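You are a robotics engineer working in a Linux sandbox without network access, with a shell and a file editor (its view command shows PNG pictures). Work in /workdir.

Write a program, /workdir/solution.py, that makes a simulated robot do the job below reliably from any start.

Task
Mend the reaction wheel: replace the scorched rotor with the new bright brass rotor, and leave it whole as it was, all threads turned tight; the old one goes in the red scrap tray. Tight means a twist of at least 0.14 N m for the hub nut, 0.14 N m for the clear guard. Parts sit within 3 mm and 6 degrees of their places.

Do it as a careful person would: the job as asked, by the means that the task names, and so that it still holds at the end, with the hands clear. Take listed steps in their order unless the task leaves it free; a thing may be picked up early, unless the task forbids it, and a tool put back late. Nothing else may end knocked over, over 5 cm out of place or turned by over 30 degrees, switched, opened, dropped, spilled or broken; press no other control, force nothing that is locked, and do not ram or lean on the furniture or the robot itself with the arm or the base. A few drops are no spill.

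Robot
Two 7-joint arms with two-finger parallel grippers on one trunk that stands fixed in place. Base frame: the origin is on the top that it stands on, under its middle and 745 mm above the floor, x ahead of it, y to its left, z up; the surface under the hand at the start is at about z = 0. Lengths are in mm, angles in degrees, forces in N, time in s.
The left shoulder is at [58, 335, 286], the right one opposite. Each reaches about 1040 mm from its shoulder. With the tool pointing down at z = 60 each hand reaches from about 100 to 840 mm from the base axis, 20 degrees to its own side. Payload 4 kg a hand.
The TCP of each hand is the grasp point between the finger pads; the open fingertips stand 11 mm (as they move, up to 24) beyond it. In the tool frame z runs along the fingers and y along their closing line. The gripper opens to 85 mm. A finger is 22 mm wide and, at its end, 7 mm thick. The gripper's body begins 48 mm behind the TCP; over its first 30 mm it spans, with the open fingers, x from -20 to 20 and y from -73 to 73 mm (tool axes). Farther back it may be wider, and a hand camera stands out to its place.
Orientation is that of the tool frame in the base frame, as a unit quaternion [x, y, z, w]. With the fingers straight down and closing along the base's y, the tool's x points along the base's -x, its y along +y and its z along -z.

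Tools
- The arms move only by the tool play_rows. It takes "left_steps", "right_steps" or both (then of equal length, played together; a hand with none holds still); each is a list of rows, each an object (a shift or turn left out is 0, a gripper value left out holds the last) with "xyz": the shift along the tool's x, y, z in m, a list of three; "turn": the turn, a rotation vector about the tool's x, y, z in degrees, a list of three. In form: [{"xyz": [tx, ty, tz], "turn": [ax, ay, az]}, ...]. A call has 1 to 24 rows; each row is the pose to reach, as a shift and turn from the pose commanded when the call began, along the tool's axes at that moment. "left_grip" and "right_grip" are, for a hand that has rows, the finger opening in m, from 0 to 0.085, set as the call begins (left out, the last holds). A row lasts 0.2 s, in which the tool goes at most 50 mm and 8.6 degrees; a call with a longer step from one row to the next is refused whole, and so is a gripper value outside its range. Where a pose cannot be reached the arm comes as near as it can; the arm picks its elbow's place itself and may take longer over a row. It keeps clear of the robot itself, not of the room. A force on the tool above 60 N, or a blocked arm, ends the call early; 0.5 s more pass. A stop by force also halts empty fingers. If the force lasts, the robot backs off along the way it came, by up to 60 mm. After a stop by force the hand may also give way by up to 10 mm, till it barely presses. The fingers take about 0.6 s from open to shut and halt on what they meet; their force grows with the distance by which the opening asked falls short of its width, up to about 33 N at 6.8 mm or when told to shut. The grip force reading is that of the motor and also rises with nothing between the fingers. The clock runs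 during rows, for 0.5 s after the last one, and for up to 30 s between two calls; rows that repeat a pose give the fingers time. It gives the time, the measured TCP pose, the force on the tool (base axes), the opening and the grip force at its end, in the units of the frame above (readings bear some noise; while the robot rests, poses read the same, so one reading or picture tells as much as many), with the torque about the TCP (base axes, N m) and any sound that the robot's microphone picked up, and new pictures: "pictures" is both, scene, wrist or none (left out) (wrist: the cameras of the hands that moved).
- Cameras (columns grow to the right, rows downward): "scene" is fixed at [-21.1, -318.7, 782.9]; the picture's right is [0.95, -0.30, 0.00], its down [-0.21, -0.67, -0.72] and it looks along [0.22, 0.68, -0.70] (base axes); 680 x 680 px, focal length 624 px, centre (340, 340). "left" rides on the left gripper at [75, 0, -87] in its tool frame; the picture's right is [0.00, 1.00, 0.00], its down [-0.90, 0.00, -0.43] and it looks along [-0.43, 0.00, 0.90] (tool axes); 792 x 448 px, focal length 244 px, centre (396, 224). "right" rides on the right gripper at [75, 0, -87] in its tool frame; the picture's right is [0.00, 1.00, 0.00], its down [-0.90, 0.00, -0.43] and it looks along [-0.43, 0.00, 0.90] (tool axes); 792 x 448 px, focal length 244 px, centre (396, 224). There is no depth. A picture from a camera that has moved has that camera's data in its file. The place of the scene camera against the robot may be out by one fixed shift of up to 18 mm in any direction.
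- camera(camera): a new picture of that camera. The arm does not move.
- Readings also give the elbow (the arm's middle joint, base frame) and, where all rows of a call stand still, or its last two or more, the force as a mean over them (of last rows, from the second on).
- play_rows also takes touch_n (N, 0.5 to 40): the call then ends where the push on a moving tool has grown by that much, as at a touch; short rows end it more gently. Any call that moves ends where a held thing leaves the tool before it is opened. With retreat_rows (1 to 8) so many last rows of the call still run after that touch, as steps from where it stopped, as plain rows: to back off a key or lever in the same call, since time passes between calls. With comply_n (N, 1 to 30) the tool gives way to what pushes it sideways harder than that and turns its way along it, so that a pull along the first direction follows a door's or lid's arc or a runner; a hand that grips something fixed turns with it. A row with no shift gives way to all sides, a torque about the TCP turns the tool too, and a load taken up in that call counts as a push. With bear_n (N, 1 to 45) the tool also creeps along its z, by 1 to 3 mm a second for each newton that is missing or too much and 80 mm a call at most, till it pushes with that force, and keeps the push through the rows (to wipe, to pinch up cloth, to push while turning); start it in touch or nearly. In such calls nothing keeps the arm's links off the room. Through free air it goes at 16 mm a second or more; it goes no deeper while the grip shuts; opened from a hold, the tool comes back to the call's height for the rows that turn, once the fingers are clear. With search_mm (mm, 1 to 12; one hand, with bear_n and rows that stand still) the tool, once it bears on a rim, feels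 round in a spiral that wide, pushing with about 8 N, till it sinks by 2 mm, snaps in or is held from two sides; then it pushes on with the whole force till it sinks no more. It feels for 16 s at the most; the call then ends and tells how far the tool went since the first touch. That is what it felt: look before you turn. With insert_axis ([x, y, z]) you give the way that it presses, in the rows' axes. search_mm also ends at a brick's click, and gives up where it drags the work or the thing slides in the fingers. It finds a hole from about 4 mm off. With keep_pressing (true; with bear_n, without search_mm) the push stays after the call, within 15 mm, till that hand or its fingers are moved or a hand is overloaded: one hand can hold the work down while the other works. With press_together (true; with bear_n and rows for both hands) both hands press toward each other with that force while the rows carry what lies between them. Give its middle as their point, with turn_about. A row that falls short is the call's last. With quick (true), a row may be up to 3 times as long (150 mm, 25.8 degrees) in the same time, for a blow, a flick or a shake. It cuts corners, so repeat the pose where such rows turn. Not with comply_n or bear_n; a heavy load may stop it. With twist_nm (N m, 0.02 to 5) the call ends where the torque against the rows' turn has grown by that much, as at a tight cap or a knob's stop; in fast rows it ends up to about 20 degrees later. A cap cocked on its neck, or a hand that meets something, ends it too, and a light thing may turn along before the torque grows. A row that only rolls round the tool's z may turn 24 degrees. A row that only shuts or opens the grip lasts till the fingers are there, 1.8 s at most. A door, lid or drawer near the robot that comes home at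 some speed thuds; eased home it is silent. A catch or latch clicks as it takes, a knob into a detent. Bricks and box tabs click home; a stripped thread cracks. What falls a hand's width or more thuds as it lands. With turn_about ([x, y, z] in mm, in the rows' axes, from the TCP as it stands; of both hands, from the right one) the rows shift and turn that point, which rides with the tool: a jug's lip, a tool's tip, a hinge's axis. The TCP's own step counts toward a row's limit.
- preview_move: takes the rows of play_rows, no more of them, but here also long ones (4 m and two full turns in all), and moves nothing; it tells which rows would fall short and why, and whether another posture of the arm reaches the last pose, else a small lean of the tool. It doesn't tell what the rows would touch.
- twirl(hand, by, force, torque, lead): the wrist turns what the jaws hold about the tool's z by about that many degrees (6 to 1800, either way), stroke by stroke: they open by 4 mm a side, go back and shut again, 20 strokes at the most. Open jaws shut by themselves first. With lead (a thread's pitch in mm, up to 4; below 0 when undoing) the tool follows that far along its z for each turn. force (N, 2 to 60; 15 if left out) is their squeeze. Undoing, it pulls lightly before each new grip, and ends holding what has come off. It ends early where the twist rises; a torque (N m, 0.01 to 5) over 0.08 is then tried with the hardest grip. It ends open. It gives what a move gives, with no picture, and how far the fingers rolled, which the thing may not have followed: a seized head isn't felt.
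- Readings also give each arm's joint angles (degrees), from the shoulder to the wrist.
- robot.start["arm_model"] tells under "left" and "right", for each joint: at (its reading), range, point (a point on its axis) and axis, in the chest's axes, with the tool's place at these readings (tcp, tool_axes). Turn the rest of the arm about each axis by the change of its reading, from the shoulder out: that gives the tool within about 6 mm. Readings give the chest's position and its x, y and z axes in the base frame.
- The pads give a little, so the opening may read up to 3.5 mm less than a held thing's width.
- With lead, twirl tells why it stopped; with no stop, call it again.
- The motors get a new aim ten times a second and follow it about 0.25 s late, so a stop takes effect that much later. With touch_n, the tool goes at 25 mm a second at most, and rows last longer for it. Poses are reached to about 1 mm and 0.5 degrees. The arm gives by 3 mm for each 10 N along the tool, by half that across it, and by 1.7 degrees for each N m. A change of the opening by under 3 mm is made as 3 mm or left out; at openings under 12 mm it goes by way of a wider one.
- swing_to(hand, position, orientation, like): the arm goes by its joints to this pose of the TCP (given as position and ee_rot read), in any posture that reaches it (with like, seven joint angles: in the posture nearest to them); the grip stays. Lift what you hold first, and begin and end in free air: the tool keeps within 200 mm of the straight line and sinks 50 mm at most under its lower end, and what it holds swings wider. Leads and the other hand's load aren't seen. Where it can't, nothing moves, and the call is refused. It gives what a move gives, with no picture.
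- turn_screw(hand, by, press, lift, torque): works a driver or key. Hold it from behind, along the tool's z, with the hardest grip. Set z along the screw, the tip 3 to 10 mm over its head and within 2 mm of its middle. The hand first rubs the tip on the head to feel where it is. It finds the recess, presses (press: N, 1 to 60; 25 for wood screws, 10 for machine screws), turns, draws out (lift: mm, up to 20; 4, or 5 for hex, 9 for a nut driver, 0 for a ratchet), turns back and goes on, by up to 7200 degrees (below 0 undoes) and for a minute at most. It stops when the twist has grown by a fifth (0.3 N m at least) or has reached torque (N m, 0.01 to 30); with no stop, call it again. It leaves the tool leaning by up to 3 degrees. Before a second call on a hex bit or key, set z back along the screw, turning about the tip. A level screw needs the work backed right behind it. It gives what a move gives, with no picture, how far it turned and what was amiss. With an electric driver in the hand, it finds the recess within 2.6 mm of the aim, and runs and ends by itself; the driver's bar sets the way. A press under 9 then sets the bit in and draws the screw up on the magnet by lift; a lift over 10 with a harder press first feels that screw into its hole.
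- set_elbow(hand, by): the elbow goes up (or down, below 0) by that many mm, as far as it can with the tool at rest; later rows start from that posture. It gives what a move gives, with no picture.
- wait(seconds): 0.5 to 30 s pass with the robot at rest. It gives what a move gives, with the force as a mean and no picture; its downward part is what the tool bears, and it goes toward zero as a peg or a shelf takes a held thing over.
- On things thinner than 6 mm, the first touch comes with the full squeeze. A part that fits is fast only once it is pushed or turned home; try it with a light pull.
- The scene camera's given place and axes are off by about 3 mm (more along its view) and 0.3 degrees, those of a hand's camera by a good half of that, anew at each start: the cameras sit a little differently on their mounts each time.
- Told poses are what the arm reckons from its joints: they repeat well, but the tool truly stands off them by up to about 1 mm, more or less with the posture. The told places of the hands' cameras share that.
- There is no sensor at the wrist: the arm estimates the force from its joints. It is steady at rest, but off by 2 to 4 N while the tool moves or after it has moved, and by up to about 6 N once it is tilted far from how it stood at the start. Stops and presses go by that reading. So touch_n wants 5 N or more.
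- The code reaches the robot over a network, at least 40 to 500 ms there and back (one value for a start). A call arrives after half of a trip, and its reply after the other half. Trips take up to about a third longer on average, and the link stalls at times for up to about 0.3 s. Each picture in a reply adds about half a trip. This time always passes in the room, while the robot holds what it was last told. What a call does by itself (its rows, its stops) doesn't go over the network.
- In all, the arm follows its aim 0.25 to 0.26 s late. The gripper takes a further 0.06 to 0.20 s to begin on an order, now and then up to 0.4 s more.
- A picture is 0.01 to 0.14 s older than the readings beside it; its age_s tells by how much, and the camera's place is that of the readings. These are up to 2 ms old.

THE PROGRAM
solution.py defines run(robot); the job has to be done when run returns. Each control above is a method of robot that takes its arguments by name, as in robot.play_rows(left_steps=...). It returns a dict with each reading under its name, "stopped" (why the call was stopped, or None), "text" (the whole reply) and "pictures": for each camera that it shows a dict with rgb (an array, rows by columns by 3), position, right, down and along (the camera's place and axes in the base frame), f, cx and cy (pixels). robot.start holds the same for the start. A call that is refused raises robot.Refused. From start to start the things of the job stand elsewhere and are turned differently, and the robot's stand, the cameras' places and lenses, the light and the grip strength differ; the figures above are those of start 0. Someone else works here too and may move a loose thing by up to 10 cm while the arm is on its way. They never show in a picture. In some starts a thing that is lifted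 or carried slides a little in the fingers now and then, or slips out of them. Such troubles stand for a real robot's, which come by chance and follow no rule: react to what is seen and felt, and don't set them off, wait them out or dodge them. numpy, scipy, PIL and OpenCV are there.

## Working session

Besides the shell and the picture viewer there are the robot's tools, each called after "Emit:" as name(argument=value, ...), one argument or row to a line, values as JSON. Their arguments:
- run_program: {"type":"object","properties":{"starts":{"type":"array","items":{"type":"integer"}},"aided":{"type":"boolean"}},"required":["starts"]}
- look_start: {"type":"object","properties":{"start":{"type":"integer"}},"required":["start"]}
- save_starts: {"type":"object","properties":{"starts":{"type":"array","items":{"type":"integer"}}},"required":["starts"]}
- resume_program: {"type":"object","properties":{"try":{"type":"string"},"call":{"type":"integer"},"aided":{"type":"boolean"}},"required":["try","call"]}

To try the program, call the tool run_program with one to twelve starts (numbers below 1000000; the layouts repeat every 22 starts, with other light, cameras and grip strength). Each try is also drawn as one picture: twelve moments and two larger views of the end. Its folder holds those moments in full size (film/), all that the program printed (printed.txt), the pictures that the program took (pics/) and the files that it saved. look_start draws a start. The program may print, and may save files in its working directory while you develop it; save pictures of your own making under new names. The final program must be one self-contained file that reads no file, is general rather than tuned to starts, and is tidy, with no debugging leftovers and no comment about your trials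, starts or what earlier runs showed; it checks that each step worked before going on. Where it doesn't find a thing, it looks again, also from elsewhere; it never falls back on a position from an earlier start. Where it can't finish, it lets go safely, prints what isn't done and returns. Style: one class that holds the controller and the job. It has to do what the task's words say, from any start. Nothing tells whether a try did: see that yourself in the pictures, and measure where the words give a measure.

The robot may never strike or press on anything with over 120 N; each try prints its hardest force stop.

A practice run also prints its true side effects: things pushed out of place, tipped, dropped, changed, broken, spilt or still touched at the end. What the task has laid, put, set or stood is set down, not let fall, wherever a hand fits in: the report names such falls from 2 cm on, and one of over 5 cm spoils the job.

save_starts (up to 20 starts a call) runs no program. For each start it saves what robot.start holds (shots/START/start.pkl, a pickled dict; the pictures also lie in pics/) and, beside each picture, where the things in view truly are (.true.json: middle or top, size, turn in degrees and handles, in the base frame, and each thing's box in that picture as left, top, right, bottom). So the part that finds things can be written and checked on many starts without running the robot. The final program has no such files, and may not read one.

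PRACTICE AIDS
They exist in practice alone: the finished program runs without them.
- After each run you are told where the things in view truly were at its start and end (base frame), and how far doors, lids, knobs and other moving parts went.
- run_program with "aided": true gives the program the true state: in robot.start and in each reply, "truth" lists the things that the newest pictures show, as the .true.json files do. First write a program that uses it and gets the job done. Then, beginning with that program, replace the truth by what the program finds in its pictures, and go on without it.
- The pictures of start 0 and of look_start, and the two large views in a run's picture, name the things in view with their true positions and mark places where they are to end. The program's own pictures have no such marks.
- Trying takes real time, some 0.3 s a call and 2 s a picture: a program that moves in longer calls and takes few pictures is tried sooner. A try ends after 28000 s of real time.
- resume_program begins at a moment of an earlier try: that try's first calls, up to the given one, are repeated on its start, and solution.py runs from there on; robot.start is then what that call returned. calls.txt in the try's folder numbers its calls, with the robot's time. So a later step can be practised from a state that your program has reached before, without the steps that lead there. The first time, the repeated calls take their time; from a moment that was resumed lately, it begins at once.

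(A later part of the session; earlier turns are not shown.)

```bash
cd /workdir/dev; cat p_3look.py
```

```text
    # ---------------------------------------------------------------- looking around

    def overview(self):
        """Views of the whole table from both hands' cameras."""
        views = []
        for hand in (self.far, self.near):
            self.use(hand)
            if hand == self.near and self.wheel is None:
                views.append(self.snap())
            if self.travel(self.lookout(hand), opening=85):
                views.append(self.snap())
        self.rest()
        return views + [self.snap()]

    def survey(self):
        """Look over the table and find the things of the job."""
        for hand in (self.near, self.far):
            self.hand = hand
            self.shift(self.raised(HIGH - self.pose[hand].at[2]), 40)
        views = self.overview()
        others = self.other_lookouts()
        while not self.recognise(views, sure=bool(others)) and others:
            for hand, pose in others[:2]:
                self.use(hand)
                if self.travel(pose):
                    views.append(self.snap())
            others = others[2:]
        for name, place in (("wheel", self.wheel), ("tray", self.tray), (NEW, self.loose.get(NEW))):
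            if place is None:
                raise Trouble(f"the {name} is nowhere to be seen")
        self.table = self.table_map(views)

    def other_lookouts(self):
        """More poses from which to look over the table, as (hand, pose)."""
        side = np.sign(self.shoulder[self.near][1])
        return [(hand, Pose(np.array([x, y * side, HIGH]), heading * side, 0))
                for hand, x, y, heading in ((self.near, 270, 545, 45), (self.near, 330, 60, 0),
                                            (self.far, 330, -60, 0), (self.far, 230, -250, 50))]

    def recognise(self, views, sure):
        """Take from views of the whole table what they show. Returns whether that is everything."""
        least = 0.4 if sure else 0.15
        score, place = self.blobs(views, BLOBS[NEW], TABLE_MIDDLE, TABLE_REACH)[0]
        self.loose = {NEW: np.r_[place, 0]} if score > least + 0.2 else {}
        score, place = self.find_wheel(views, TABLE_MIDDLE, TABLE_REACH)
        self.wheel = place if score > least else None
        score, place = self.find_tray(views, TABLE_MIDDLE, TABLE_REACH)
        self.tray = place if score > least else None
        if self.wheel is None:
            return False
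        score, place = self.find_leaflet(views, self.wheel, 560)
        self.leaflet = place if score > 0.3 else None
        return bool(self.loose) and self.tray is not None and self.leaflet is not None

    def hovers(self, hand, point, pose, rises):
        """Clear poses that bring the camera over a point, so far higher than this pose; those most like it first."""
        choices = np.array(list(itertools.product(rises, (0, 45, -45, 90, -90), (1, 1.4, 0.5, 0.5 if self.held else 0))))
        goals = [Pose(np.array([*point[:2] - back * CAMERA_OFFSET * unit(pose.heading + turn), pose.at[2] + rise]),
                      pose.heading + turn, pose.lean if self.held or not turn else 0) for rise, turn, back in choices]
        polar = np.array([self.polar(hand, goal) for goal in goals])
        gaps, tilt = self.clearance(hand, polar, PARTS[self.held].width if self.held else 85, self.held)
        costs = abs(choices - [0, 0, 1]) @ [1 if self.held else 0.4, 0.4, 50] + 3 * np.clip(14 - gaps, 0, None) + 2 * abs(tilt)
        if self.held:
            costs += 100 * (self.bare(np.array([goal.at[:2] for goal in goals])) < 0)
        return [goals[k] for k in np.argsort(costs) if gaps[k] > 3 and abs(tilt[k]) < 16 and abs(polar[k, 3]) < 160][:6]

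    def hover(self, point, pose, rises=(60, 100, 160)):
        """Bring the camera over a point. Returns whether there was a way."""
        return any(self.travel(goal, opening=None if self.held else 85) for goal in self.hovers(self.hand, point, pose, rises))

    def take_stand(self):
        """Choose the hand and its headings for the work on the wheel, and go over it. Returns whether a hand can."""
        ranges = {hand: self.stroke_ranges(hand) for hand in HANDS}
        for hand in sorted((hand for hand in HANDS if ranges[hand]), key=lambda hand: -ranges[hand][0][0]):
            self.use(hand)
            for _, low, high in ranges[hand][:30]:
                above = Pose(np.array([*self.wheel[:2], OVER_WHEEL]), (low + high) / 2, 0)
                if self.travel(above, opening=85) and all(
                        self.reachable([self.polar(hand, pose) for pose in (above, above._replace(heading=end),
                                                                            self.wheel_pose("disc", 0, end))])
                        for end in (low - 10, high + 10)):
                    self.main, self.span = hand, (low, high)
                    return True
        return False

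    def measure_wheel(self):
        """Measure the wheel from three sides, and with it how the hand's camera sits on its mount; None if it fails."""
        views = []
        for heading in (np.mean(self.span), self.span[1], self.span[0]):
            self.shift(self.pose[self.hand]._replace(heading=heading))
            views.append(self.snap())
        places = (self.spot_wheel(view, self.wheel) for view in views)
        return self.fit_wheel(views, next((place for place in places if place is not None), self.wheel), calibrate=True)

    def plan_work(self):
        """Find out from near by where the wheel stands, and which hand works on it."""
        for _ in range(4):
            place = self.measure_wheel() if self.take_stand() else None
            if place is None:
                self.wheel = self.find_wheel(self.overview(), TABLE_MIDDLE, TABLE_REACH)[1]
                continue
            self.planned = np.linalg.norm(place[:2] - self.wheel[:2]) < 15
            self.wheel = place
            if self.planned:
                self.plan_relay()
                return
        raise Trouble("the wheel can't be made out from near by")

    def see_wheel(self):
        """Measure the wheel anew from where the hand is. Returns whether its screws were seen."""
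        view = self.snap()
        place = self.fit_wheel([view], self.wheel)
        if place is None:
            place = self.fit_wheel([view], self.spot_wheel(view, self.wheel))
        if place is not None:
            self.wheel = place
        return place is not None

    def sight_wheel(self, height, heading):
        """Go over the wheel and measure it. If it was moved, the work on it has to be planned anew."""
        self.use(self.main)
        old = self.wheel
        if not self.travel(Pose(np.array([*old[:2], height]), heading, 0), opening=None if self.held else 85):
            self.planned = False
            raise Trouble("there is no clear way to the wheel")
        if not self.see_wheel() or np.linalg.norm(self.wheel[:2] - old[:2]) > 15:
            self.planned = False
            raise Trouble("the wheel isn't where it was")

    def refresh(self, view):
        """Take from a view how the tray and the wheel stand now, if it shows them: a falling part may push them."""
        score, place = self.find_tray([view], self.tray, 60)
        if score > 0.3:
            self.tray = place
        place = self.fit_wheel([view], self.spot_wheel(view, self.wheel))
        if place is not None:
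            self.wheel = place

    def see_part(self, view, name, middle, heights):
        """The foot of a part that lies at one of these heights, or None."""
        blob, feet = BLOBS[name], []
        for height in heights:
            tint = "not red" if height == TRAY_FLOOR else blob.tint
            found = self.blobs([view], blob._replace(tint=tint, foot=blob.foot + height, top=blob.top + height), middle, 140, 3)
            feet += [np.r_[xy, height] for score, xy in found if score > 0.08 and self.support(xy) == height]
        others = [foot for other, foot in self.loose.items() if other != name]
        fits = [self.outline(view, rim, foot) for foot in feet for rim in RIMS[name]
                if all(np.linalg.norm(foot[:2] - other[:2]) > 15 for other in others)]
        foot, share = max(fits, key=lambda fit: fit[1], default=(None, 0))
        return foot if share > 0.6 else None

    def sight_part(self, name, pose):
        """Look at a loose part from close above. Returns whether it lies where it was thought to."""
        old = self.loose[name]
        foot = self.see_part(self.snap(), name, old, [old[2]]) if self.hover(old, pose) else None
        if foot is None:
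            self.seek(name)
        else:
            self.loose[name] = foot
        return name in self.loose and np.linalg.norm(self.loose[name] - old) < 12

    def look_down(self, point, turn):
        """A view of a point from high above, with either hand turned so far from its arm's direction, or None.

        A turned hand looks a little from the side.
        """
        for hand in sorted(HANDS, key=lambda hand: hand != self.hand):
            pose = Pose(np.array([*point[:2], 0]), bearing(point[:2] - self.shoulder[hand][:2]) + turn, 0)
            under = point[:2] + abs(turn) * unit(pose.heading)
            if self.hovers(hand, under, pose, (150, 220)):
                self.use(hand)
                if self.hover(under, pose, (150, 220)):
                    return self.snap()
        return None

    def guesses(self, name):
        """Places at which a lost part may be: where it was last, then wherever the whole table shows its like."""
        yield self.loose[name]
        found = self.blobs(self.overview(), BLOBS[name], self.loose[name], 420, count=12)
        yield from [xy for _, xy in found if self.in_front(xy)][:4]

    def seek(self, name):
        """Find a part that isn't where it was: it lies loose somewhere, or has gone onto the shaft."""
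        heights = sorted({0, TRAY_FLOOR, PLATE_TOP, *(top for _, top in self.solids())})
        by_shaft = np.linalg.norm(self.loose[name][:2] - self.wheel[:2]) < 30
        for guess in self.guesses(name):
            for turn in (0, 70, -70):
                foot, view = None, self.look_down(guess, turn)
                if view:
                    self.refresh(view)
                    foot = self.see_part(view, name, guess, heights)
                if foot is not None and not (PARTS[name].thread and np.linalg.norm(foot[:2] - self.wheel[:2]) < 4):
                    self.loose[name] = foot
                    return
                if (by_shaft or foot is not None) and self.feel_on_shaft(name):
                    return
                by_shaft = False
        raise Trouble(f"the {name} is nowhere to be seen")

    def sight_tray(self, pose):
        """Look at the tray from above. Returns False if it has been moved.

        If the hand's load is in the way of the look, the tray's floor is found by touch.
        """
        old, score = self.tray, 0
        if self.hover(old, pose, (40, 70) if self.held else (100, 150, 220)):
            score, place = self.find_tray([self.snap()], old, 130)
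        if score < 0.08:
            if self.held:
                return True
            score, place = self.find_tray(self.overview(), old, 400)
            if score < 0.12:
                raise Trouble("the tray is nowhere to be seen")
        self.tray = place
        return np.linalg.norm(place[:2] - old[:2]) < 12 and abs(wrap(place[2] - old[2], 180)) < 8
```

```bash
cd /workdir/dev; cat p_4skills.py p_5job.py
```

```text
    # ---------------------------------------------------------------- taking and setting down

    def lower(self, pose, force=6):
        """Go down to a pose by feel. Returns how far over it the hand touched something, or None if it didn't."""
        stop = self.shift(pose, 2.5, touch_n=force, free=False)
        return None if stop is None else self.pose[self.hand].at[2] - pose.at[2]

    def clasp(self, name):
        """Shut the fingers on a part, and check by their width that they have it.

        Their tips reach farther as they shut, so at a wide part they are sent only as far as the full force needs.
        """
        width = PARTS[name].width
        self.idle_force = self.reading("wrist_force")[2]
        if not -4 < self.grip(width - 9 if width > 40 else 0) - width < 2:
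            self.grip(width + 14)
            raise Trouble(f"the fingers didn't get the {name}")

    def take(self, name, foot, heading, lean=0):
        """Come down on a part whose foot is at this place, and grip it."""
        part = PARTS[name]
        pose = self.grasp_pose(name, foot, heading, lean)
        above = self.raised(part.height - part.tip + 8, pose)
        if not self.travel(self.raised(15, above), then=pose, opening=part.width + 14):
            self.shun(pose)
            raise Trouble(f"there is no clear way to the {name}")
        self.settle(above)
        if (self.lower(pose, 8) or 0) > 2:
            self.shift(self.raised(30))
            self.shun(pose)
            raise Trouble(f"the fingers came down on something at the {name}")
        self.settle(pose)
        self.clasp(name)

    def hold(self, name, foot):
        """Note that the fingers now carry a part that stood at this place."""
        pose = self.pose[self.hand]
        slip = self.grasp_pose(name, foot, pose.heading, pose.lean).at - self.measured(self.hand)[0]
        self.held, self.offset = name, float(slip[:2] @ unit(pose.heading))

    def draw_back(self, name, spare=14):
        """Open the fingers and draw them up clear of a part."""
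        part, self.held = PARTS[name], None
        self.grip(part.width + spare)
        self.shift(self.raised(part.height - part.tip + 20), 10)

    def set_down(self, foot, heading, lean, rise=OVER_TABLE, spare=14):
        """Stand the held part on a level surface at this place. Returns whether the surface was found."""
        name = self.held
        pose = self.grasp_pose(name, foot, heading, lean)
        if not self.travel(self.raised(rise, pose), then=pose):
            self.shun(pose)
            return False
        self.settle(self.raised(20, pose))
        touch = self.lower(self.raised(-6, pose))
        if touch is None or touch > 6 + 10:
            self.shift(self.raised(rise + 10, pose))
            self.shun(pose)
            return False
        self.shunned /= 2
        self.loose[name] = foot + [*(self.measured(self.hand)[0] - pose.at)[:2], 0]
        self.draw_back(name, spare)
        return True

    def free_spots(self, name, users):
        """Bare places on the table at which each (hand, lean) can hold a part, as (foot, pose of the first), the best first."""
        cells, room = (np.float64(field[::4, ::4]) for field in self.table)
        front = self.in_front(cells.reshape(-1, 3))
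        cells, room = cells.reshape(-1, 3)[front], room.ravel()[front]
        taken = self.barred + ([] if name in (OLD, NEW) or self.relay is None else [self.relay])
        gaps = np.min([room, self.off_things(cells + [0, 0, 2], (name,)), self.off_robot(self.hand, cells + [0, 0, 2])]
                      + [np.linalg.norm(cells[:, :2] - xy[:2], axis=1) - 30 for xy in taken], axis=0) - PARTS[name].radius
        costs = 2 * np.clip((85 if name == "guard" else 55) - gaps, 0, None)
        for end in (self.pose[self.hand].at, self.tray if name == OLD else self.wheel):
            carry = np.linspace(cells, [*end[:2], 0], 8)
            width = np.minimum(self.off_leaflet(carry), self.off_robot(self.hand, carry + [0, 0, 100])).min(0)
            costs += np.linalg.norm(carry[-1] - cells, axis=1) / 6 + 2 * np.clip(50 - width, 0, None)
        for hand, _ in users:
            reach = np.linalg.norm(cells[:, :2] - self.shoulder[hand][:2], axis=1)
            costs += np.clip(290 - reach, 0, None) + np.clip(reach - 640, 0, None)
        tried, spots = [], []
        for k in np.argsort(costs):
            if gaps[k] > 8 and len(tried) < 100 and len(spots) < 10 and all(np.linalg.norm(cells[k] - cell) > 20 for cell in tried):
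                tried.append(cells[k])
                grasps = [self.grasps(hand, name, cells[k], (lean,)) for hand, lean in users]
                if all(grasps):
                    spots.append((costs[k] + 6 * sum(found[0][0] for found in grasps), k, grasps[0][0][1]))
        return [(cells[k], pose) for _, k, pose in sorted(spots)]

    def plan_relay(self):
        """Keep a spot free on which the hands can pass a rotor on, if the working hand doesn't reach the tray or the new one."""
        errands = [(OLD, np.r_[self.tray[:2], TRAY_FLOOR])] + ([(NEW, self.loose[NEW])] if NEW in self.loose else [])
        self.relay = None
        if not all(self.grasps(self.main, name, foot, (0,)) for name, foot in errands):
            self.relay = next((foot for foot, _ in self.free_spots(OLD, [(hand, 0) for hand in HANDS])), None)

    def park(self, *takers):
        """Set the held part down on a bare spot from which each (hand, lean) can take it again."""
        name, lean = self.held, self.pose[self.hand].lean
        for foot, pose in self.free_spots(name, [(self.hand, lean), *takers])[:6]:
            if (self.hover(foot, pose, (OVER_TABLE, 50, 90)) and self.vacant(self.snap(), foot, PARTS[name].radius + 8)
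                    and self.set_down(foot, pose.heading, lean)):
                return
            self.barred.append(foot)
        raise Trouble(f"there is no free spot for the {name}")

    def fetch(self, name, hand, lean=0):
        """Get a loose part into this hand at this lean; one that lies out of that reach is first moved.

        Returns False if the part turns out to be on the shaft.
        """
        for _ in range(8):
            if name not in self.loose:
                return False
            options = [(cost + 100 * ((taker, pose.lean) != (hand, lean)) + 5 * (taker != hand), taker, pose)
                       for taker in HANDS for cost, pose in self.grasps(taker, name, self.loose[name])]
            if not options:
                raise Trouble(f"no hand can get at the {name}")
            _, taker, pose = min(options, key=lambda option: option[0])
            self.use(taker)
            if self.sight_part(name, pose):
                self.use(taker)
                self.take(name, self.loose[name], pose.heading, pose.lean)
                self.hold(name, self.loose.pop(name))
                self.shift(self.raised(OVER_TABLE), 8)
                if (taker, pose.lean) == (hand, lean):
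                    return True
                self.park((hand, lean))
        raise Trouble(f"the {name} can't be fetched")

    # ---------------------------------------------------------------- threads

    def regrip(self, name, heading):
        """Roll the open fingers to a heading, and grip a threaded part anew."""
        self.mind_elbow()
        self.settle(self.wheel_pose(name, self.rise[name], heading), roll_step=19)
        self.clasp(name)

    def roll(self, name, by, press=0, **limits):
        """Turn the gripped part along its thread, undoing for a positive angle. Returns why it stopped, or None.

        The wheel stands loose on the table: the hand presses it down, by so many mm, to keep it from turning along.
        """
        part = PARTS[name]
        pose = self.pose[self.hand] = self.raised(-press)
        goal = self.raised(part.pitch * by / 360 + (0 if press else 0.4), pose._replace(heading=pose.heading + by))
        stop = self.shift(goal, roll_step=11 if abs(by) > 40 else abs(by) / 7, free=False, **limits)
        turned = by / 2 + wrap(self.pose[self.hand].heading - pose.heading - by / 2)
        self.rise[name] = float(np.clip(self.rise[name] + part.pitch * turned / 360, 0, part.thread))
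        return stop

    def let_go(self, name):
        """Open the fingers. Returns the tightening twist that the part held against them."""
        twist = self.reading("wrist_torque")[2]
        self.grip(PARTS[name].width + 14)
        return twist - self.reading("wrist_torque")[2]

    def comes_along(self):
        """Pull lightly at what the fingers grip. Returns whether it follows without the wheel; if not, the hand goes back."""
        pose = self.raised(self.reading("position")[2] - self.pose[self.hand].at[2])
        loads = []
        for by in (3, 6):
            self.shift(self.raised(by, pose), 2, free=False)
            loads.append(self.idle_force - self.reading("wrist_force")[2])
            if self.reading("position")[2] < pose.at[2] + by - 1.5 or np.mean(loads) > HEAVY:
                self.shift(pose, 2, free=False)
                return False
        return True

    def unscrew(self, name):
        """Undo the gripped part, stroke by stroke, till it is free in the fingers."""
        part, (low, high) = PARTS[name], self.span
        self.tight.discard(name)
        if self.rise[name] == part.thread and self.comes_along():
            return
        stiff = True
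        for stroke in range(12 + int(360 * part.thread / part.pitch / (high - low))):
            if stroke:
                self.regrip(name, low)
            before = self.rise[name]
            self.roll(name, *((38, PRESS) if stiff else (high - low, 0)))
            if self.rise[name] == part.thread and self.comes_along():
                return
            was_stiff, stiff = stiff, self.let_go(name) < -TIGHT / 1.5
            if was_stiff and stiff:
                self.rise[name] = before
        raise Trouble(f"the {name} doesn't come off")

    def start_thread(self, name):
        """Set the held part on its thread."""
        self.bring_over_shaft(name, self.span[1])
        touch = self.lower(self.wheel_pose(name, PARTS[name].thread - 7, self.span[1]))
        if touch is None or touch > 7 + 10:
            raise Trouble(f"the {name} didn't meet its thread")
        self.mounted(name)

    def tighten(self, name):
        """Turn the gripped part home: in long strokes along its thread, then in short ones till it holds the twist.

        The twist is judged after short moves alone, since the arm's own friction blurs it after long ones.
        """
        part, (low, high) = PARTS[name], self.span
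        if self.rise[name] == part.thread:
            self.roll(name, low - high, PRESS / 2)
            if self.comes_along():
                self.unmounted(name)
                raise Trouble(f"the {name} didn't catch its thread")
        self.let_go(name)
        twists = []
        for stroke in range(24 + int(360 * part.thread / part.pitch / (high - low))):
            by = np.clip((360 * self.rise[name] / part.pitch - 40) // 30 * 30, 23, high - low)
            heading = self.pose[self.hand].heading
            self.regrip(name, heading if heading - by - 6 > low else high)
            stop = self.roll(name, -by, PRESS, twist_nm=TWIST_LIMIT)
            if stop:
                self.roll(name, -STRAIN[name], PRESS)
            twist = self.let_go(name)
            twists.append(twist if stop or by < 40 else 0)
            if sum(twist for twist in twists[-4:] if twist > TIGHT) > 2 * TIGHT:
                break
        else:
            raise Trouble(f"the {name} doesn't get tight")
        if self.rise[name] > 1.2 * part.pitch:
            self.take_off(name)
            raise Trouble(f"the {name} jammed on its thread")
        self.tight.add(name)
        self.rise[name] = 0.0
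        self.draw_back(name)

    # ---------------------------------------------------------------- the shaft

    def mounted(self, name):
        """Note that a part is now on the wheel; a threaded one stands at the start of its thread."""
        self.held = None
        self.loose.pop(name, None)
        self.stack.append(name)
        if PARTS[name].thread:
            self.rise[name] = PARTS[name].thread

    def unmounted(self, name):
        """Note that the topmost part of the wheel is now free in the fingers."""
        self.stack.remove(name)
        self.hold(name, np.array([*self.wheel[:2], 0]))

    def take_mounted(self, name, heading):
        """Grip the topmost part of the wheel. If that fails, the work on the wheel has to be planned anew."""
        self.sight_wheel(OVER_WHEEL, heading)
        self.planned = False
        self.take(name, np.array([*self.wheel[:2], PARTS[name].seat + self.rise.get(name, 0)]), heading)
        self.planned = True

    def feel_on_shaft(self, name):
        """Grip where a lost part would sit on the wheel. Returns whether it is there."""
        last = self.loose[name]
        self.mounted(name)
        try:
            self.take_mounted(name, np.mean(self.span))
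        except Trouble:
            self.stack.remove(name)
            self.loose[name] = last
        self.draw_back(name)
        return name in self.stack

    def square_to_plate(self, heading):
        """The working heading near this one at which two of the plate's screws lie in front of the camera."""
        low, high = self.span
        heading = min(max(heading, low + 44), high - 44)
        return float(np.clip(heading + wrap(self.wheel[2] - heading, 90), low, high))

    def bring_over_shaft(self, name, heading):
        """Bring the held part onto the wheel's axis, a little over the start of its thread or the shaft's end."""
        part = PARTS[name]
        self.sight_wheel(self.wheel_pose(name, OVER_SHAFT - part.seat, heading).at[2], self.square_to_plate(heading))
        self.settle(self.wheel_pose(name, part.thread + 13 if part.thread else OVER_SHAFT - part.seat, heading), 10)

    def feel_for_hole(self):
        """Bear on the shaft's end and feel round till the held part slips over it."""
        at, turn = self.aim[self.hand]
        self.play(np.array([at, at]), Rotation.concatenate([turn, turn]), free=False, bear_n=10, search_mm=3)
        self.aim[self.hand] = self.measured(self.hand)
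        self.resync()

    def slide_on(self, name):
        """Put the held part on the shaft, and let it down to its seat."""
        heading = self.square_to_plate(np.mean(self.span))
        self.bring_over_shaft(name, heading)
        seated = self.wheel_pose(name, 0, heading)
        self.lower(self.raised(-7, seated))
        if self.reading("position")[2] > seated.at[2] + 10:
            self.feel_for_hole()
        if not -6 < self.reading("position")[2] - seated.at[2] < 10:
            raise Trouble(f"the {name} doesn't go on the shaft")
        self.mounted(name)
        self.draw_back(name)

    def lift_off(self, name):
        """Draw the held part up till it is clear of the shaft."""
        rise = self.wheel_pose(name, OVER_SHAFT - PARTS[name].seat, 0).at[2] - self.pose[self.hand].at[2]
        self.shift(self.raised(max(rise, 0)), max(rise / 12, 2.5), free=False)

    def take_off(self, name):
        """Take the topmost part off the wheel."""
        self.take_mounted(name, self.span[0] if PARTS[name].thread else np.mean(self.span))
        if PARTS[name].thread:
            self.unscrew(name)
        self.unmounted(name)
        self.lift_off(name)

    # ---------------------------------------------------------------- the job

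    def scrapped(self):
        return OLD in self.loose and self.loose[OLD][2] == TRAY_FLOOR

    def scrap(self):
        """Lay the old rotor in the middle of the tray."""
        for _ in range(5):
            foot = np.array([*self.tray[:2], TRAY_FLOOR])
            options = [(cost + 8 * ((hand, pose.lean) != (self.hand, self.pose[self.hand].lean)), hand, pose)
                       for hand in HANDS for cost, pose in self.grasps(hand, OLD, foot, spare=8)]
            if not options:
                raise Trouble("no hand can get into the tray")
            _, hand, pose = min(options, key=lambda option: option[0])
            if self.held and (hand, pose.lean) != (self.hand, self.pose[self.hand].lean):
                self.park((hand, pose.lean))
            if not self.held and not self.fetch(OLD, hand, pose.lean):
                return
            if self.sight_tray(pose) and self.set_down(np.array([*self.tray[:2], TRAY_FLOOR]), pose.heading, pose.lean, 36, 8):
                self.sight_tray(pose)
                self.sight_part(OLD, pose)
                return
        raise Trouble(f"the {OLD} can't be laid in the tray")

    def left_to_do(self):
        """What isn't done yet, in the order of the work."""
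        items = [] if self.scrapped() else [f"the {OLD} isn't in the tray"]
        for name in (NEW, "disc", "nut", "guard"):
            if name not in self.stack or OLD in self.stack:
                items.append(f"the {name} isn't mounted")
            elif PARTS[name].thread and name not in self.tight:
                items.append(f"the {name} isn't tight")
        return items

    def step(self):
        """Do the next step that the wheel's state calls for."""
        top = self.stack[-1] if self.stack else None
        if self.table is None:
            self.survey()
        elif not self.planned:
            self.plan_work()
        elif top == OLD:
            self.take_off(top)
            self.scrap()
        elif OLD in self.stack:
            self.take_off(top)
            self.park()
        elif not self.scrapped():
            self.scrap()
        elif top in self.rise and top not in self.tight:
            self.take_mounted(top, self.span[1])
            self.tighten(top)
        else:
            self.mount_next()

    def mount_next(self):
        """Fetch the part that comes next on the wheel, and fit it."""
        name = (NEW, "disc", "nut", "guard")[len(self.stack)]
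        if not self.fetch(name, self.main):
            return
        if PARTS[name].thread:
            self.start_thread(name)
            self.tighten(name)
        else:
            self.slide_on(name)

    def recover(self, trouble):
        """Get the hand free and clear after a step that went wrong."""
        name, at = self.held, self.pose[self.hand].at
        if isinstance(trouble, Dropped):
            self.shift(self.raised(40))
            self.seek(trouble.name)
        elif name:
            if np.linalg.norm(at[:2] - self.wheel[:2]) < 20:
                self.lift_off(name)
            self.park()
        else:
            self.shift(self.raised(max(OVER_WHEEL - at[2], 0)), 10)

    def leave(self):
        """Let a part that is still held down onto whatever is under it, and take the hand away."""
        name, pose = self.held, self.pose[self.hand]
        if name:
            self.held = None
            self.lower(self.raised(self.grasp_pose(name, np.zeros(3), 0, pose.lean).at[2] - 5 - pose.at[2]))
            self.draw_back(name)
        try:
            self.rest()
        except (Trouble, self.robot.Refused) as trouble:
            print("Setback:", trouble)

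    def mend(self):
        """Work till nothing is left to do, or the setbacks are too many."""
        trouble, setbacks = None, 0
        while (trouble or self.left_to_do()) and setbacks < 14:
            try:
                if trouble:
                    self.recover(trouble)
                else:
                    self.step()
                trouble = None
            except (Trouble, self.robot.Refused) as setback:
                print("Setback:", setback)
                trouble, setbacks = setback, setbacks + 1
        self.leave()
        print("Not done: " + "; ".join(self.left_to_do()) if self.left_to_do() else "The wheel is mended.")


def run(robot):
    Mender(robot).mend()
```

```bash
cd /workdir/dev; cat dbg.py; cat build.sh; cat t33.py; cat askew.py; cat probe8.py
```

```text
import time, pickle, traceback
np.set_printoptions(precision=1, suppress=True, linewidth=200)
ALIAS = {'wheel motor base': 'wheel', 'bright brass rotor': 'brass rotor', 'encoder disc': 'disc', 'hub nut': 'nut', 'clear guard': 'guard', 'scrap': 'tray', 'scorched rotor': 'scorched rotor'}
class Dbg(Mender):
    t0 = time.time(); T = {}; n = 0
    def log(self, *a):
        with open('log.txt', 'a') as f: print(f"[{time.time()-self.t0:.0f}r t={self.now['time']}]", *a, file=f)
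    def say(self, *a):
        print(f"[t={self.now['time']:.0f}]", *a, flush=True); self.log('##', *a)
    def state(self):
        return (f"{self.hand[0]} p={np.array(self.reading('position'))} h={bearing(self.measured(self.hand)[1].apply([1,0,0])):.0f} F={np.array(self.reading('wrist_force'))} "
                f"Tz={self.reading('wrist_torque')[2]} w={self.reading('gripper_width')} el={np.array(self.reading('elbow')).astype(int)}")
    def snap(self):
        r = self.robot.camera(camera=self.hand); Dbg.n += 1
        for t in r.get('truth', []):
            if t['name'] in ALIAS: self.T[ALIAS[t['name']]] = t
        st = dict(now={k: v for k, v in self.now.items() if k not in ('pictures', 'truth')}, held=self.held, hand=self.hand, mount=dict(self.mount), wheel=self.wheel, loose=dict(self.loose), tray=self.tray, truth=r.get('truth'))
        p = dict(r['pictures'][self.hand]); p['rgb'] = cv2.imencode('.png', p['rgb'])[1]
        pickle.dump({'pic': p, 'st': st}, open(f'v{Dbg.n:03d}.pkl', 'wb'))
        self.log('snap', Dbg.n, ' | '.join(f"{ALIAS[t['name']]} {t['centre']} y{t.get('yaw')}" for t in r.get('truth', []) if t['name'] in ALIAS and 'centre' in t))
        return self.view(self.hand, r['pictures'][self.hand])
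    def play(self, places, turns, **k):
        try: stop = super().play(places, turns, **k)
        except Dropped: self.log('   DROP', self.state(), self.now['text'][-300:]); raise
        snd = [l for l in self.now['text'].split('\n') if not l.startswith(('time', 'left', 'right', 'chest', 'stopped in', 'stops so far'))and l]
        self.log('   play', len(places), {a: b for a, b in k.items() if b is not None and a != 'free'} or '', self.state(), (stop or '')[:110], snd or '')
        return stop
    def mind_elbow(self):
        t, q = self.now['time'], self.reading('joint angles'); super().mind_elbow()
        if self.now['time'] != t: self.log('elbow', np.int32(q[:3]), np.int32(self.reading('joint angles')[:3]), self.state(), self.now['stopped'] or '')
    def reachable(self, way):
        pm, box = self.robot.preview_move, []
        class R:
            Refused = self.robot.Refused
            def preview_move(s, **k): r = pm(**k); box.append(r['text']); return r
        robot, self.robot = self.robot, R()
        try: ok = super().reachable(way)
        finally: self.robot = robot
        if not ok and self.now['time'] != getattr(self, 'nr', 0): self.nr = self.now['time']; self.log('not reachable', way[-1], np.int32(self.reading('joint angles')), box[-1][:260].replace('\n', ' '))
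        return ok
def wrapped(name, loud):
    def f(self, *a, **k):
        short = lambda v: v if isinstance(v, (str, bool, type(None))) else (np.round(v, 2 if np.size(v) == 1 else 1) if isinstance(v, (float, np.ndarray)) and np.size(v) < 7 else (f'({v.at},{v.heading:.0f},{v.lean})' if isinstance(v, Pose) else (tuple(map(short, v)) if isinstance(v, tuple) and not isinstance(v, View) else (v if isinstance(v, int) else '.'))))
        (self.say if loud else self.log)('>', name, *map(short, a))
        r = getattr(Mender, name)(self, *a, **k)
        if r is not None: self.log('<', name, short(r))
        if name in ('see_wheel', 'plan_work'): self.log('  wheel', self.wheel, 'mount', self.mount[self.hand].round(2).tolist(), 'span', self.span)
        if name == 'let_go': self.log('  rise', {k: round(v * 360 / PARTS[k].pitch) for k, v in self.rise.items()})
        if name == 'survey': self.log('  found', self.wheel, self.tray, self.loose, self.leaflet)
        return r
    return f
for name in 'take_off scrap start_thread slide_on seek recover feel_for_hole'.split(): setattr(Dbg, name, wrapped(name, False))
for name in 'survey plan_work square_up shun see_wheel see_part sight_part sight_tray hover fetch park take set_down lower comes_along let_go roll vacant outline tighten feel_on_shaft find_tray detours plan_relay'.split(): setattr(Dbg, name, wrapped(name, False))

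def run(robot):
    d = Dbg(robot)
    try: d.mend()
    except Exception as e: d.say('FAILED', traceback.format_exc()[-700:])
    d.say('end')
cd /workdir; cat dev/p_*.py $1 > solution.py; python3 -m py_compile solution.py && rm -rf __pycache__ && wc -l solution.py
from askew import *
MODE=os.environ.get('M','s')
def contrast(self, looks, rim, feet, axes, depth, count=24):
    radius, low, high = rim
    around = np.float32(unit(np.arange(count) * 360 / count)); scores = 0
    for view, image in looks:
        sight = np.float32(view.position) - feet
        along = (sight * axes).sum(-1, keepdims=True)
        side = sight - along * axes
        off = np.linalg.norm(side, axis=-1, keepdims=True) + 1e-3
        spokes = around[:, :1] * (side / off)[:, None] + around[:, 1:] * np.cross(axes, side / off)[:, None]
        ends = np.where((off * around[:, 0] > radius) == (along > (low + high) / 2), -1, 1).astype(np.float32)
        v = []
        for out in (-min(depth, DEEP.get(radius, 99)), depth):
            heights = (low + high) / 2 + ends * max((high - low) / 2 + out, 0)
            v.append(self.sample(view, image, feet[:, None] + heights[..., None] * axes[:, None] + (radius + out) * spokes))
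        d = v[0] - v[1]
        scores = scores + np.nan_to_num(np.tanh(3 * d)).mean(-1)
    return scores / len(looks)
DEEP={44.3:2}
def find(self, views, name, middle, reach):
    part, rims, tint = PARTS[name], CYL[name], BLOBS[name].tint
    radius, low, high = rims[0]
    step = min(radius / 2, 8)
    looks = [(view, self.shade(view, tint, step / 3)) for view in views]
    cells = self.grid(middle, reach, step).reshape(-1, 3)
    seeds = []
    for tilt, count in ((0, 1), (30, 7), (60, 11), (90, 12)):
        for turn in np.arange(count) * 360 / count:
            axis = np.float32([*np.sin(np.radians(tilt)) * unit(turn), np.cos(np.radians(tilt))])
            if tilt==90 and turn>=180: continue
            for rise in range(0, max(part.height - 6, 31), 15):
                feet = cells + np.float32([0, 0, rise + radius * np.sin(np.radians(tilt)) + (high-low)/2*axis[2]]) - axis*np.float32((low+high)/2)
                sc = contrast(self, looks, rims[0], feet, axis[None], step*.7, 12)
                seeds += [(sc[k], *feet[k], *axis) for k in np.argsort(-sc)[:2]]
    seeds = np.array(sorted(seeds, reverse=True)[:24])[:, 1:]
    def polish(seeds, rims, tints, scales):
        for scale in scales:
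            lk = {t:[(view, self.shade(view, t, max(scale / 3, .5))) for view in views] for t in tints}
            for _ in range(6):
                tries = seeds[:, None] + self.chance.normal(size=(len(seeds), 50, 6)) * np.repeat([scale / 2, scale / 2 / radius], 3)*self.chance.uniform(.2,1,(1,50,1))
                tries[:, 0] = seeds
                tries[..., 3:] /= np.linalg.norm(tries[..., 3:], axis=-1, keepdims=True)
                flat = np.float32(tries.reshape(-1, 6))
                sc = np.mean([contrast(self, lk[t], rim, flat[:, :3], flat[:, 3:], max(scale*.7,1)) for rim,t in zip(rims,tints)],0).reshape(len(seeds), -1)
                seeds, best = tries[np.arange(len(seeds)), sc.argmax(1)], sc.max(1)
        return best.max(), seeds[best.argmax()]
    score, s = polish(seeds, rims[:1], [tint], (step, step*.6, step*.35, 1.5))
    foot, axis = s[:3], s[3:]
    mid = foot + axis * (low + high) / 2
    if axis[2] < 0: axis = -axis
    info = ''
    if len(rims) > 1:
        lk = [(view, self.shade(view, 'black', 1)) for view in views]
        both = np.float32([axis, -axis])
        sc = contrast(self, lk, rims[1], np.float32(mid - both * (low + high) / 2), both, 3)
        info = f'{sc[0]:.2f}/{sc[1]:.2f}'
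        axis = axis if sc[0] > max(sc[1], .25) else -axis
    return score, mid + axis * (part.height - low - high) / 2, axis, info
def one(c):
    m,vs,ps,t=views(c,KEY);name=c['name'];t0=time.process_time()
    if t is None: return None
    T=np.array(t['centre']);g=c['guess'] if KEY=='first' else T[:2]+[9,-7]
    if abs(T[:2]-g).max()>140: return None
    score,mid,axis,info=find(m,vs,name,g,140);tilt=np.degrees(np.arccos(axis[2]))
    dt=tilt-c['tilt'] if len(CYL[name])>1 else min(tilt,180-tilt)-min(c['tilt'],180-c['tilt'])
    lab=f"{c['d'][-3:]} {name[:5]} t{c['tilt']} dt={dt:.0f} e={np.round(mid-T).astype(int).tolist()} s={score:.2f} {info}"
    return lab+f' cpu={time.process_time()-t0:.1f}',overlay(m,vs,ps,name,mid,axis,PARTS[name].radius*1.9,lab)
KEY=os.environ.get('K','snaps')
if __name__=='__main__':
    from multiprocessing import Pool
    with Pool(2) as P: R=[r for r in P.map(one,sorted(cases(sys.argv[1] if len(sys.argv)>1 else None),key=lambda c:c['name'])) if r]
    for l,_ in R: print(l)
    sheet([im for _,im in R])
from vs import *
import re,sys,time
NM={'guard':'clear guard','nut':'hub nut','disc':'encoder disc','scorched rotor':'scorched rotor','brass rotor':'bright brass rotor'}
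def cases(part=None,runs='029'):
    for d in sorted(glob.glob(f'/workdir/runs/{runs}_start*')):
        for l in open(d+'/printed.txt'):
            g=re.search(r'RESULT (.*) from.*tilt=(\d+).*guess (\S+) first (\d+)\.\.(\d+) over (\d+)\.\.(\d+) snaps (\d+)\.\.(\d+)',l)
            if g and (part is None or part in g[1]) and int(g[2])>3:
                r=lambda i:list(range(int(g[i]),int(g[i+1])+1))
                yield dict(d=d,name=g[1],tilt=int(g[2]),guess=np.array(eval(g[3]),float),first=r(4),over=r(6),snaps=r(8))
def views(c,key):
    vs=[];t=None;ps=[]
    for k in c[key]:
        m,v,p,T=loadv(f"{c['d']}/v{k:03d}.pkl");vs.append(v);ps.append(p);t=T.get(NM[c['name']],t)
    m.table,m.leaflet=pickle.load(open(c['d']+'/table.pkl','rb'))
    return m,vs,ps,t
def overlay(m,vs,ps,name,middle,axis,size,label):
    ims=[];H=PARTS[name].height;u=np.cross(axis,[.3,.5,.8]);u/=np.linalg.norm(u);w=np.cross(axis,u);ring=unit(np.arange(0,360,10))
    for v,p in zip(vs,ps):
        px=m.project(v,middle);r=max(int(size*v.f/np.linalg.norm(middle-v.position)),4)
        im=cv2.resize(cv2.getRectSubPix(p['rgb'][:,:,::-1].copy(),(2*r,2*r),tuple(map(float,px))),(160,160),interpolation=cv2.INTER_CUBIC)
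        for rad,lo,hi in CYL[name]:
            for h in (lo,hi):
                q=(m.project(v,middle+(h-H/2)*axis+rad*(ring[:,:1]*u+ring[:,1:]*w))-px)*80/r+79.5
                for a in q: cv2.circle(im,tuple(np.int32(a.round()).tolist()),0,(0,255,0),-1)
        ims.append(im)
    while len(ims)<3: ims.append(ims[0]*0)
    im=np.hstack(ims[:3]);cv2.putText(im,label,(2,12),0,.42,(0,255,255),1);return im
def sheet(rows,cols=4):
    while len(rows)%cols: rows.append(rows[0]*0)
    cv2.imwrite('/workdir/tmp/s.png',np.vstack([np.hstack(rows[k:k+cols]) for k in range(0,len(rows),cols)]))
CYL={"guard": ((44.3, 0, 12),(17.2, 70, 86)), "nut": ((11.8, 0, 12),), "disc": ((18, 0, 3),(11, 3, 13)),"scorched rotor": ((28, 0, 16),), "brass rotor": ((28, 0, 16),)}
if __name__=='__main__':
    rows=[]
    for c in cases(sys.argv[1]):
        m,vs,ps,t=views(c,'snaps');rows.append(overlay(m,vs,ps,c['name'],np.array(t['centre']),np.array([0,0,1.]),PARTS[c['name']].radius*2,f"{c['d'][-3:]} {c['tilt']}"))
    sheet(rows)

class P8(Dbg):
    def trial(self, name, rng, want):
        spots = self.free_spots(name, [(self.hand, 0)])
        foot, pose = spots[rng.integers(min(len(spots), 4))]
        ends = self.polar(self.hand, self.pose[self.hand]), self.polar(self.hand, self.raised(OVER_TABLE, pose))
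        way = self.best_ways(self.plain_ways(*ends))[0]
        places, turns = self.timed(way, 24)
        out = np.linalg.norm(places[:, :2] - self.wheel[:2], axis=1)
        if want:
            k = max(1, int(np.argmax(out > want)))
            self.play(places[:k], turns[:k]); self.held = None
            self.play(places[k:k + 4], turns[k:k + 4], opening=85); self.resync()
        else:
            k = 0; self.held = None; self.grip(PARTS[name].width + 5)
        guess = self.loose[name] = np.r_[self.pose[self.hand].at[:2], 0]
        self.shift(self.raised(max(160 - self.pose[self.hand].at[2], 10)), 30)
        self.T.pop(name, None); n0 = Dbg.n
        self.look_down(guess, 0)
        t = self.T.get(name)
        if t is None or t['tilt'] > 3:
            self.look_down(guess, 70); self.look_down(guess, -70); n1 = Dbg.n
            if t is None or np.linalg.norm(t['centre'][:2] - guess[:2]) > 50 or rng.random() < .3: self.overview()
            t = self.T.get(name)
        else: n1 = Dbg.n
        n2 = Dbg.n
        if t is None or t['centre'][2] < -50:
            self.say('RESULT', name, 'unseen'); self.loose.pop(name); return False
        c = np.array(t['centre'])
        self.loose[name] = np.r_[c[:2], max(t['foot_top_z'][0], 0)]
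        if t['tilt'] > 3:
            for turn in (0, 70, -70): self.look_down(c, turn)
        self.say('RESULT', name, f'from r={out[k]:.0f} z={places[k,2]:.0f} to r={np.linalg.norm(c[:2]-self.wheel[:2]):.0f} tilt={t["tilt"]} z={t["foot_top_z"]} guess {guess[0]:.0f},{guess[1]:.0f} first {n0+1}..{n1} over {n1+1}..{n2} snaps {n2+1}..{Dbg.n}')
        return t['tilt'] < 3
def run(robot):
    d = P8(robot); rng = np.random.default_rng(int(abs(robot.start['left_position'][0]) * 10))
    d.survey(); d.plan_work(); pickle.dump((d.table, d.leaflet), open('table.pkl', 'wb'))
    for name in ('guard', 'nut', 'disc', OLD, NEW):
        try:
            for k in range(4):
                if name in d.stack: d.take_off(name)
                else:
                    if not d.fetch(name, d.main): continue
                    d.sight_wheel(d.wheel_pose(name, OVER_SHAFT - PARTS[name].seat, 0).at[2], np.mean(d.span))
                ok = d.trial(name, rng, rng.uniform(25, 65) if name == 'guard' else (rng.uniform(8, 60) if k else 0))
                if name in d.loose and np.linalg.norm(d.loose[name][:2] - d.wheel[:2]) < 5 and ok and d.loose[name][2] < PARTS[name].seat + 10: d.use(d.main); d.mounted(name)
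                elif not ok: break
            if name in d.stack: d.take_off(name); d.park()
            elif name in d.loose and ok and np.linalg.norm(d.loose[name][:2] - d.wheel[:2]) < 120: d.fetch(name, d.main); d.park()
            if name in d.loose and np.linalg.norm(d.loose[name][:2] - d.wheel[:2]) < 35: break
        except Exception as e:
            d.say('EXC', name, traceback.format_exc()[-200:].replace('\n', ' '))
            try:
                if d.held: d.park()
                d.shift(d.raised(60))
            except Exception: break
            if name in d.stack: break
```

```bash
cd /workdir; sh dev/build.sh; tail -5 solution.py; nproc
```

```text
1482 solution.py
        print("Not done: " + "; ".join(self.left_to_do()) if self.left_to_do() else "The wheel is mended.")


def run(robot):
    Mender(robot).mend()
2
```

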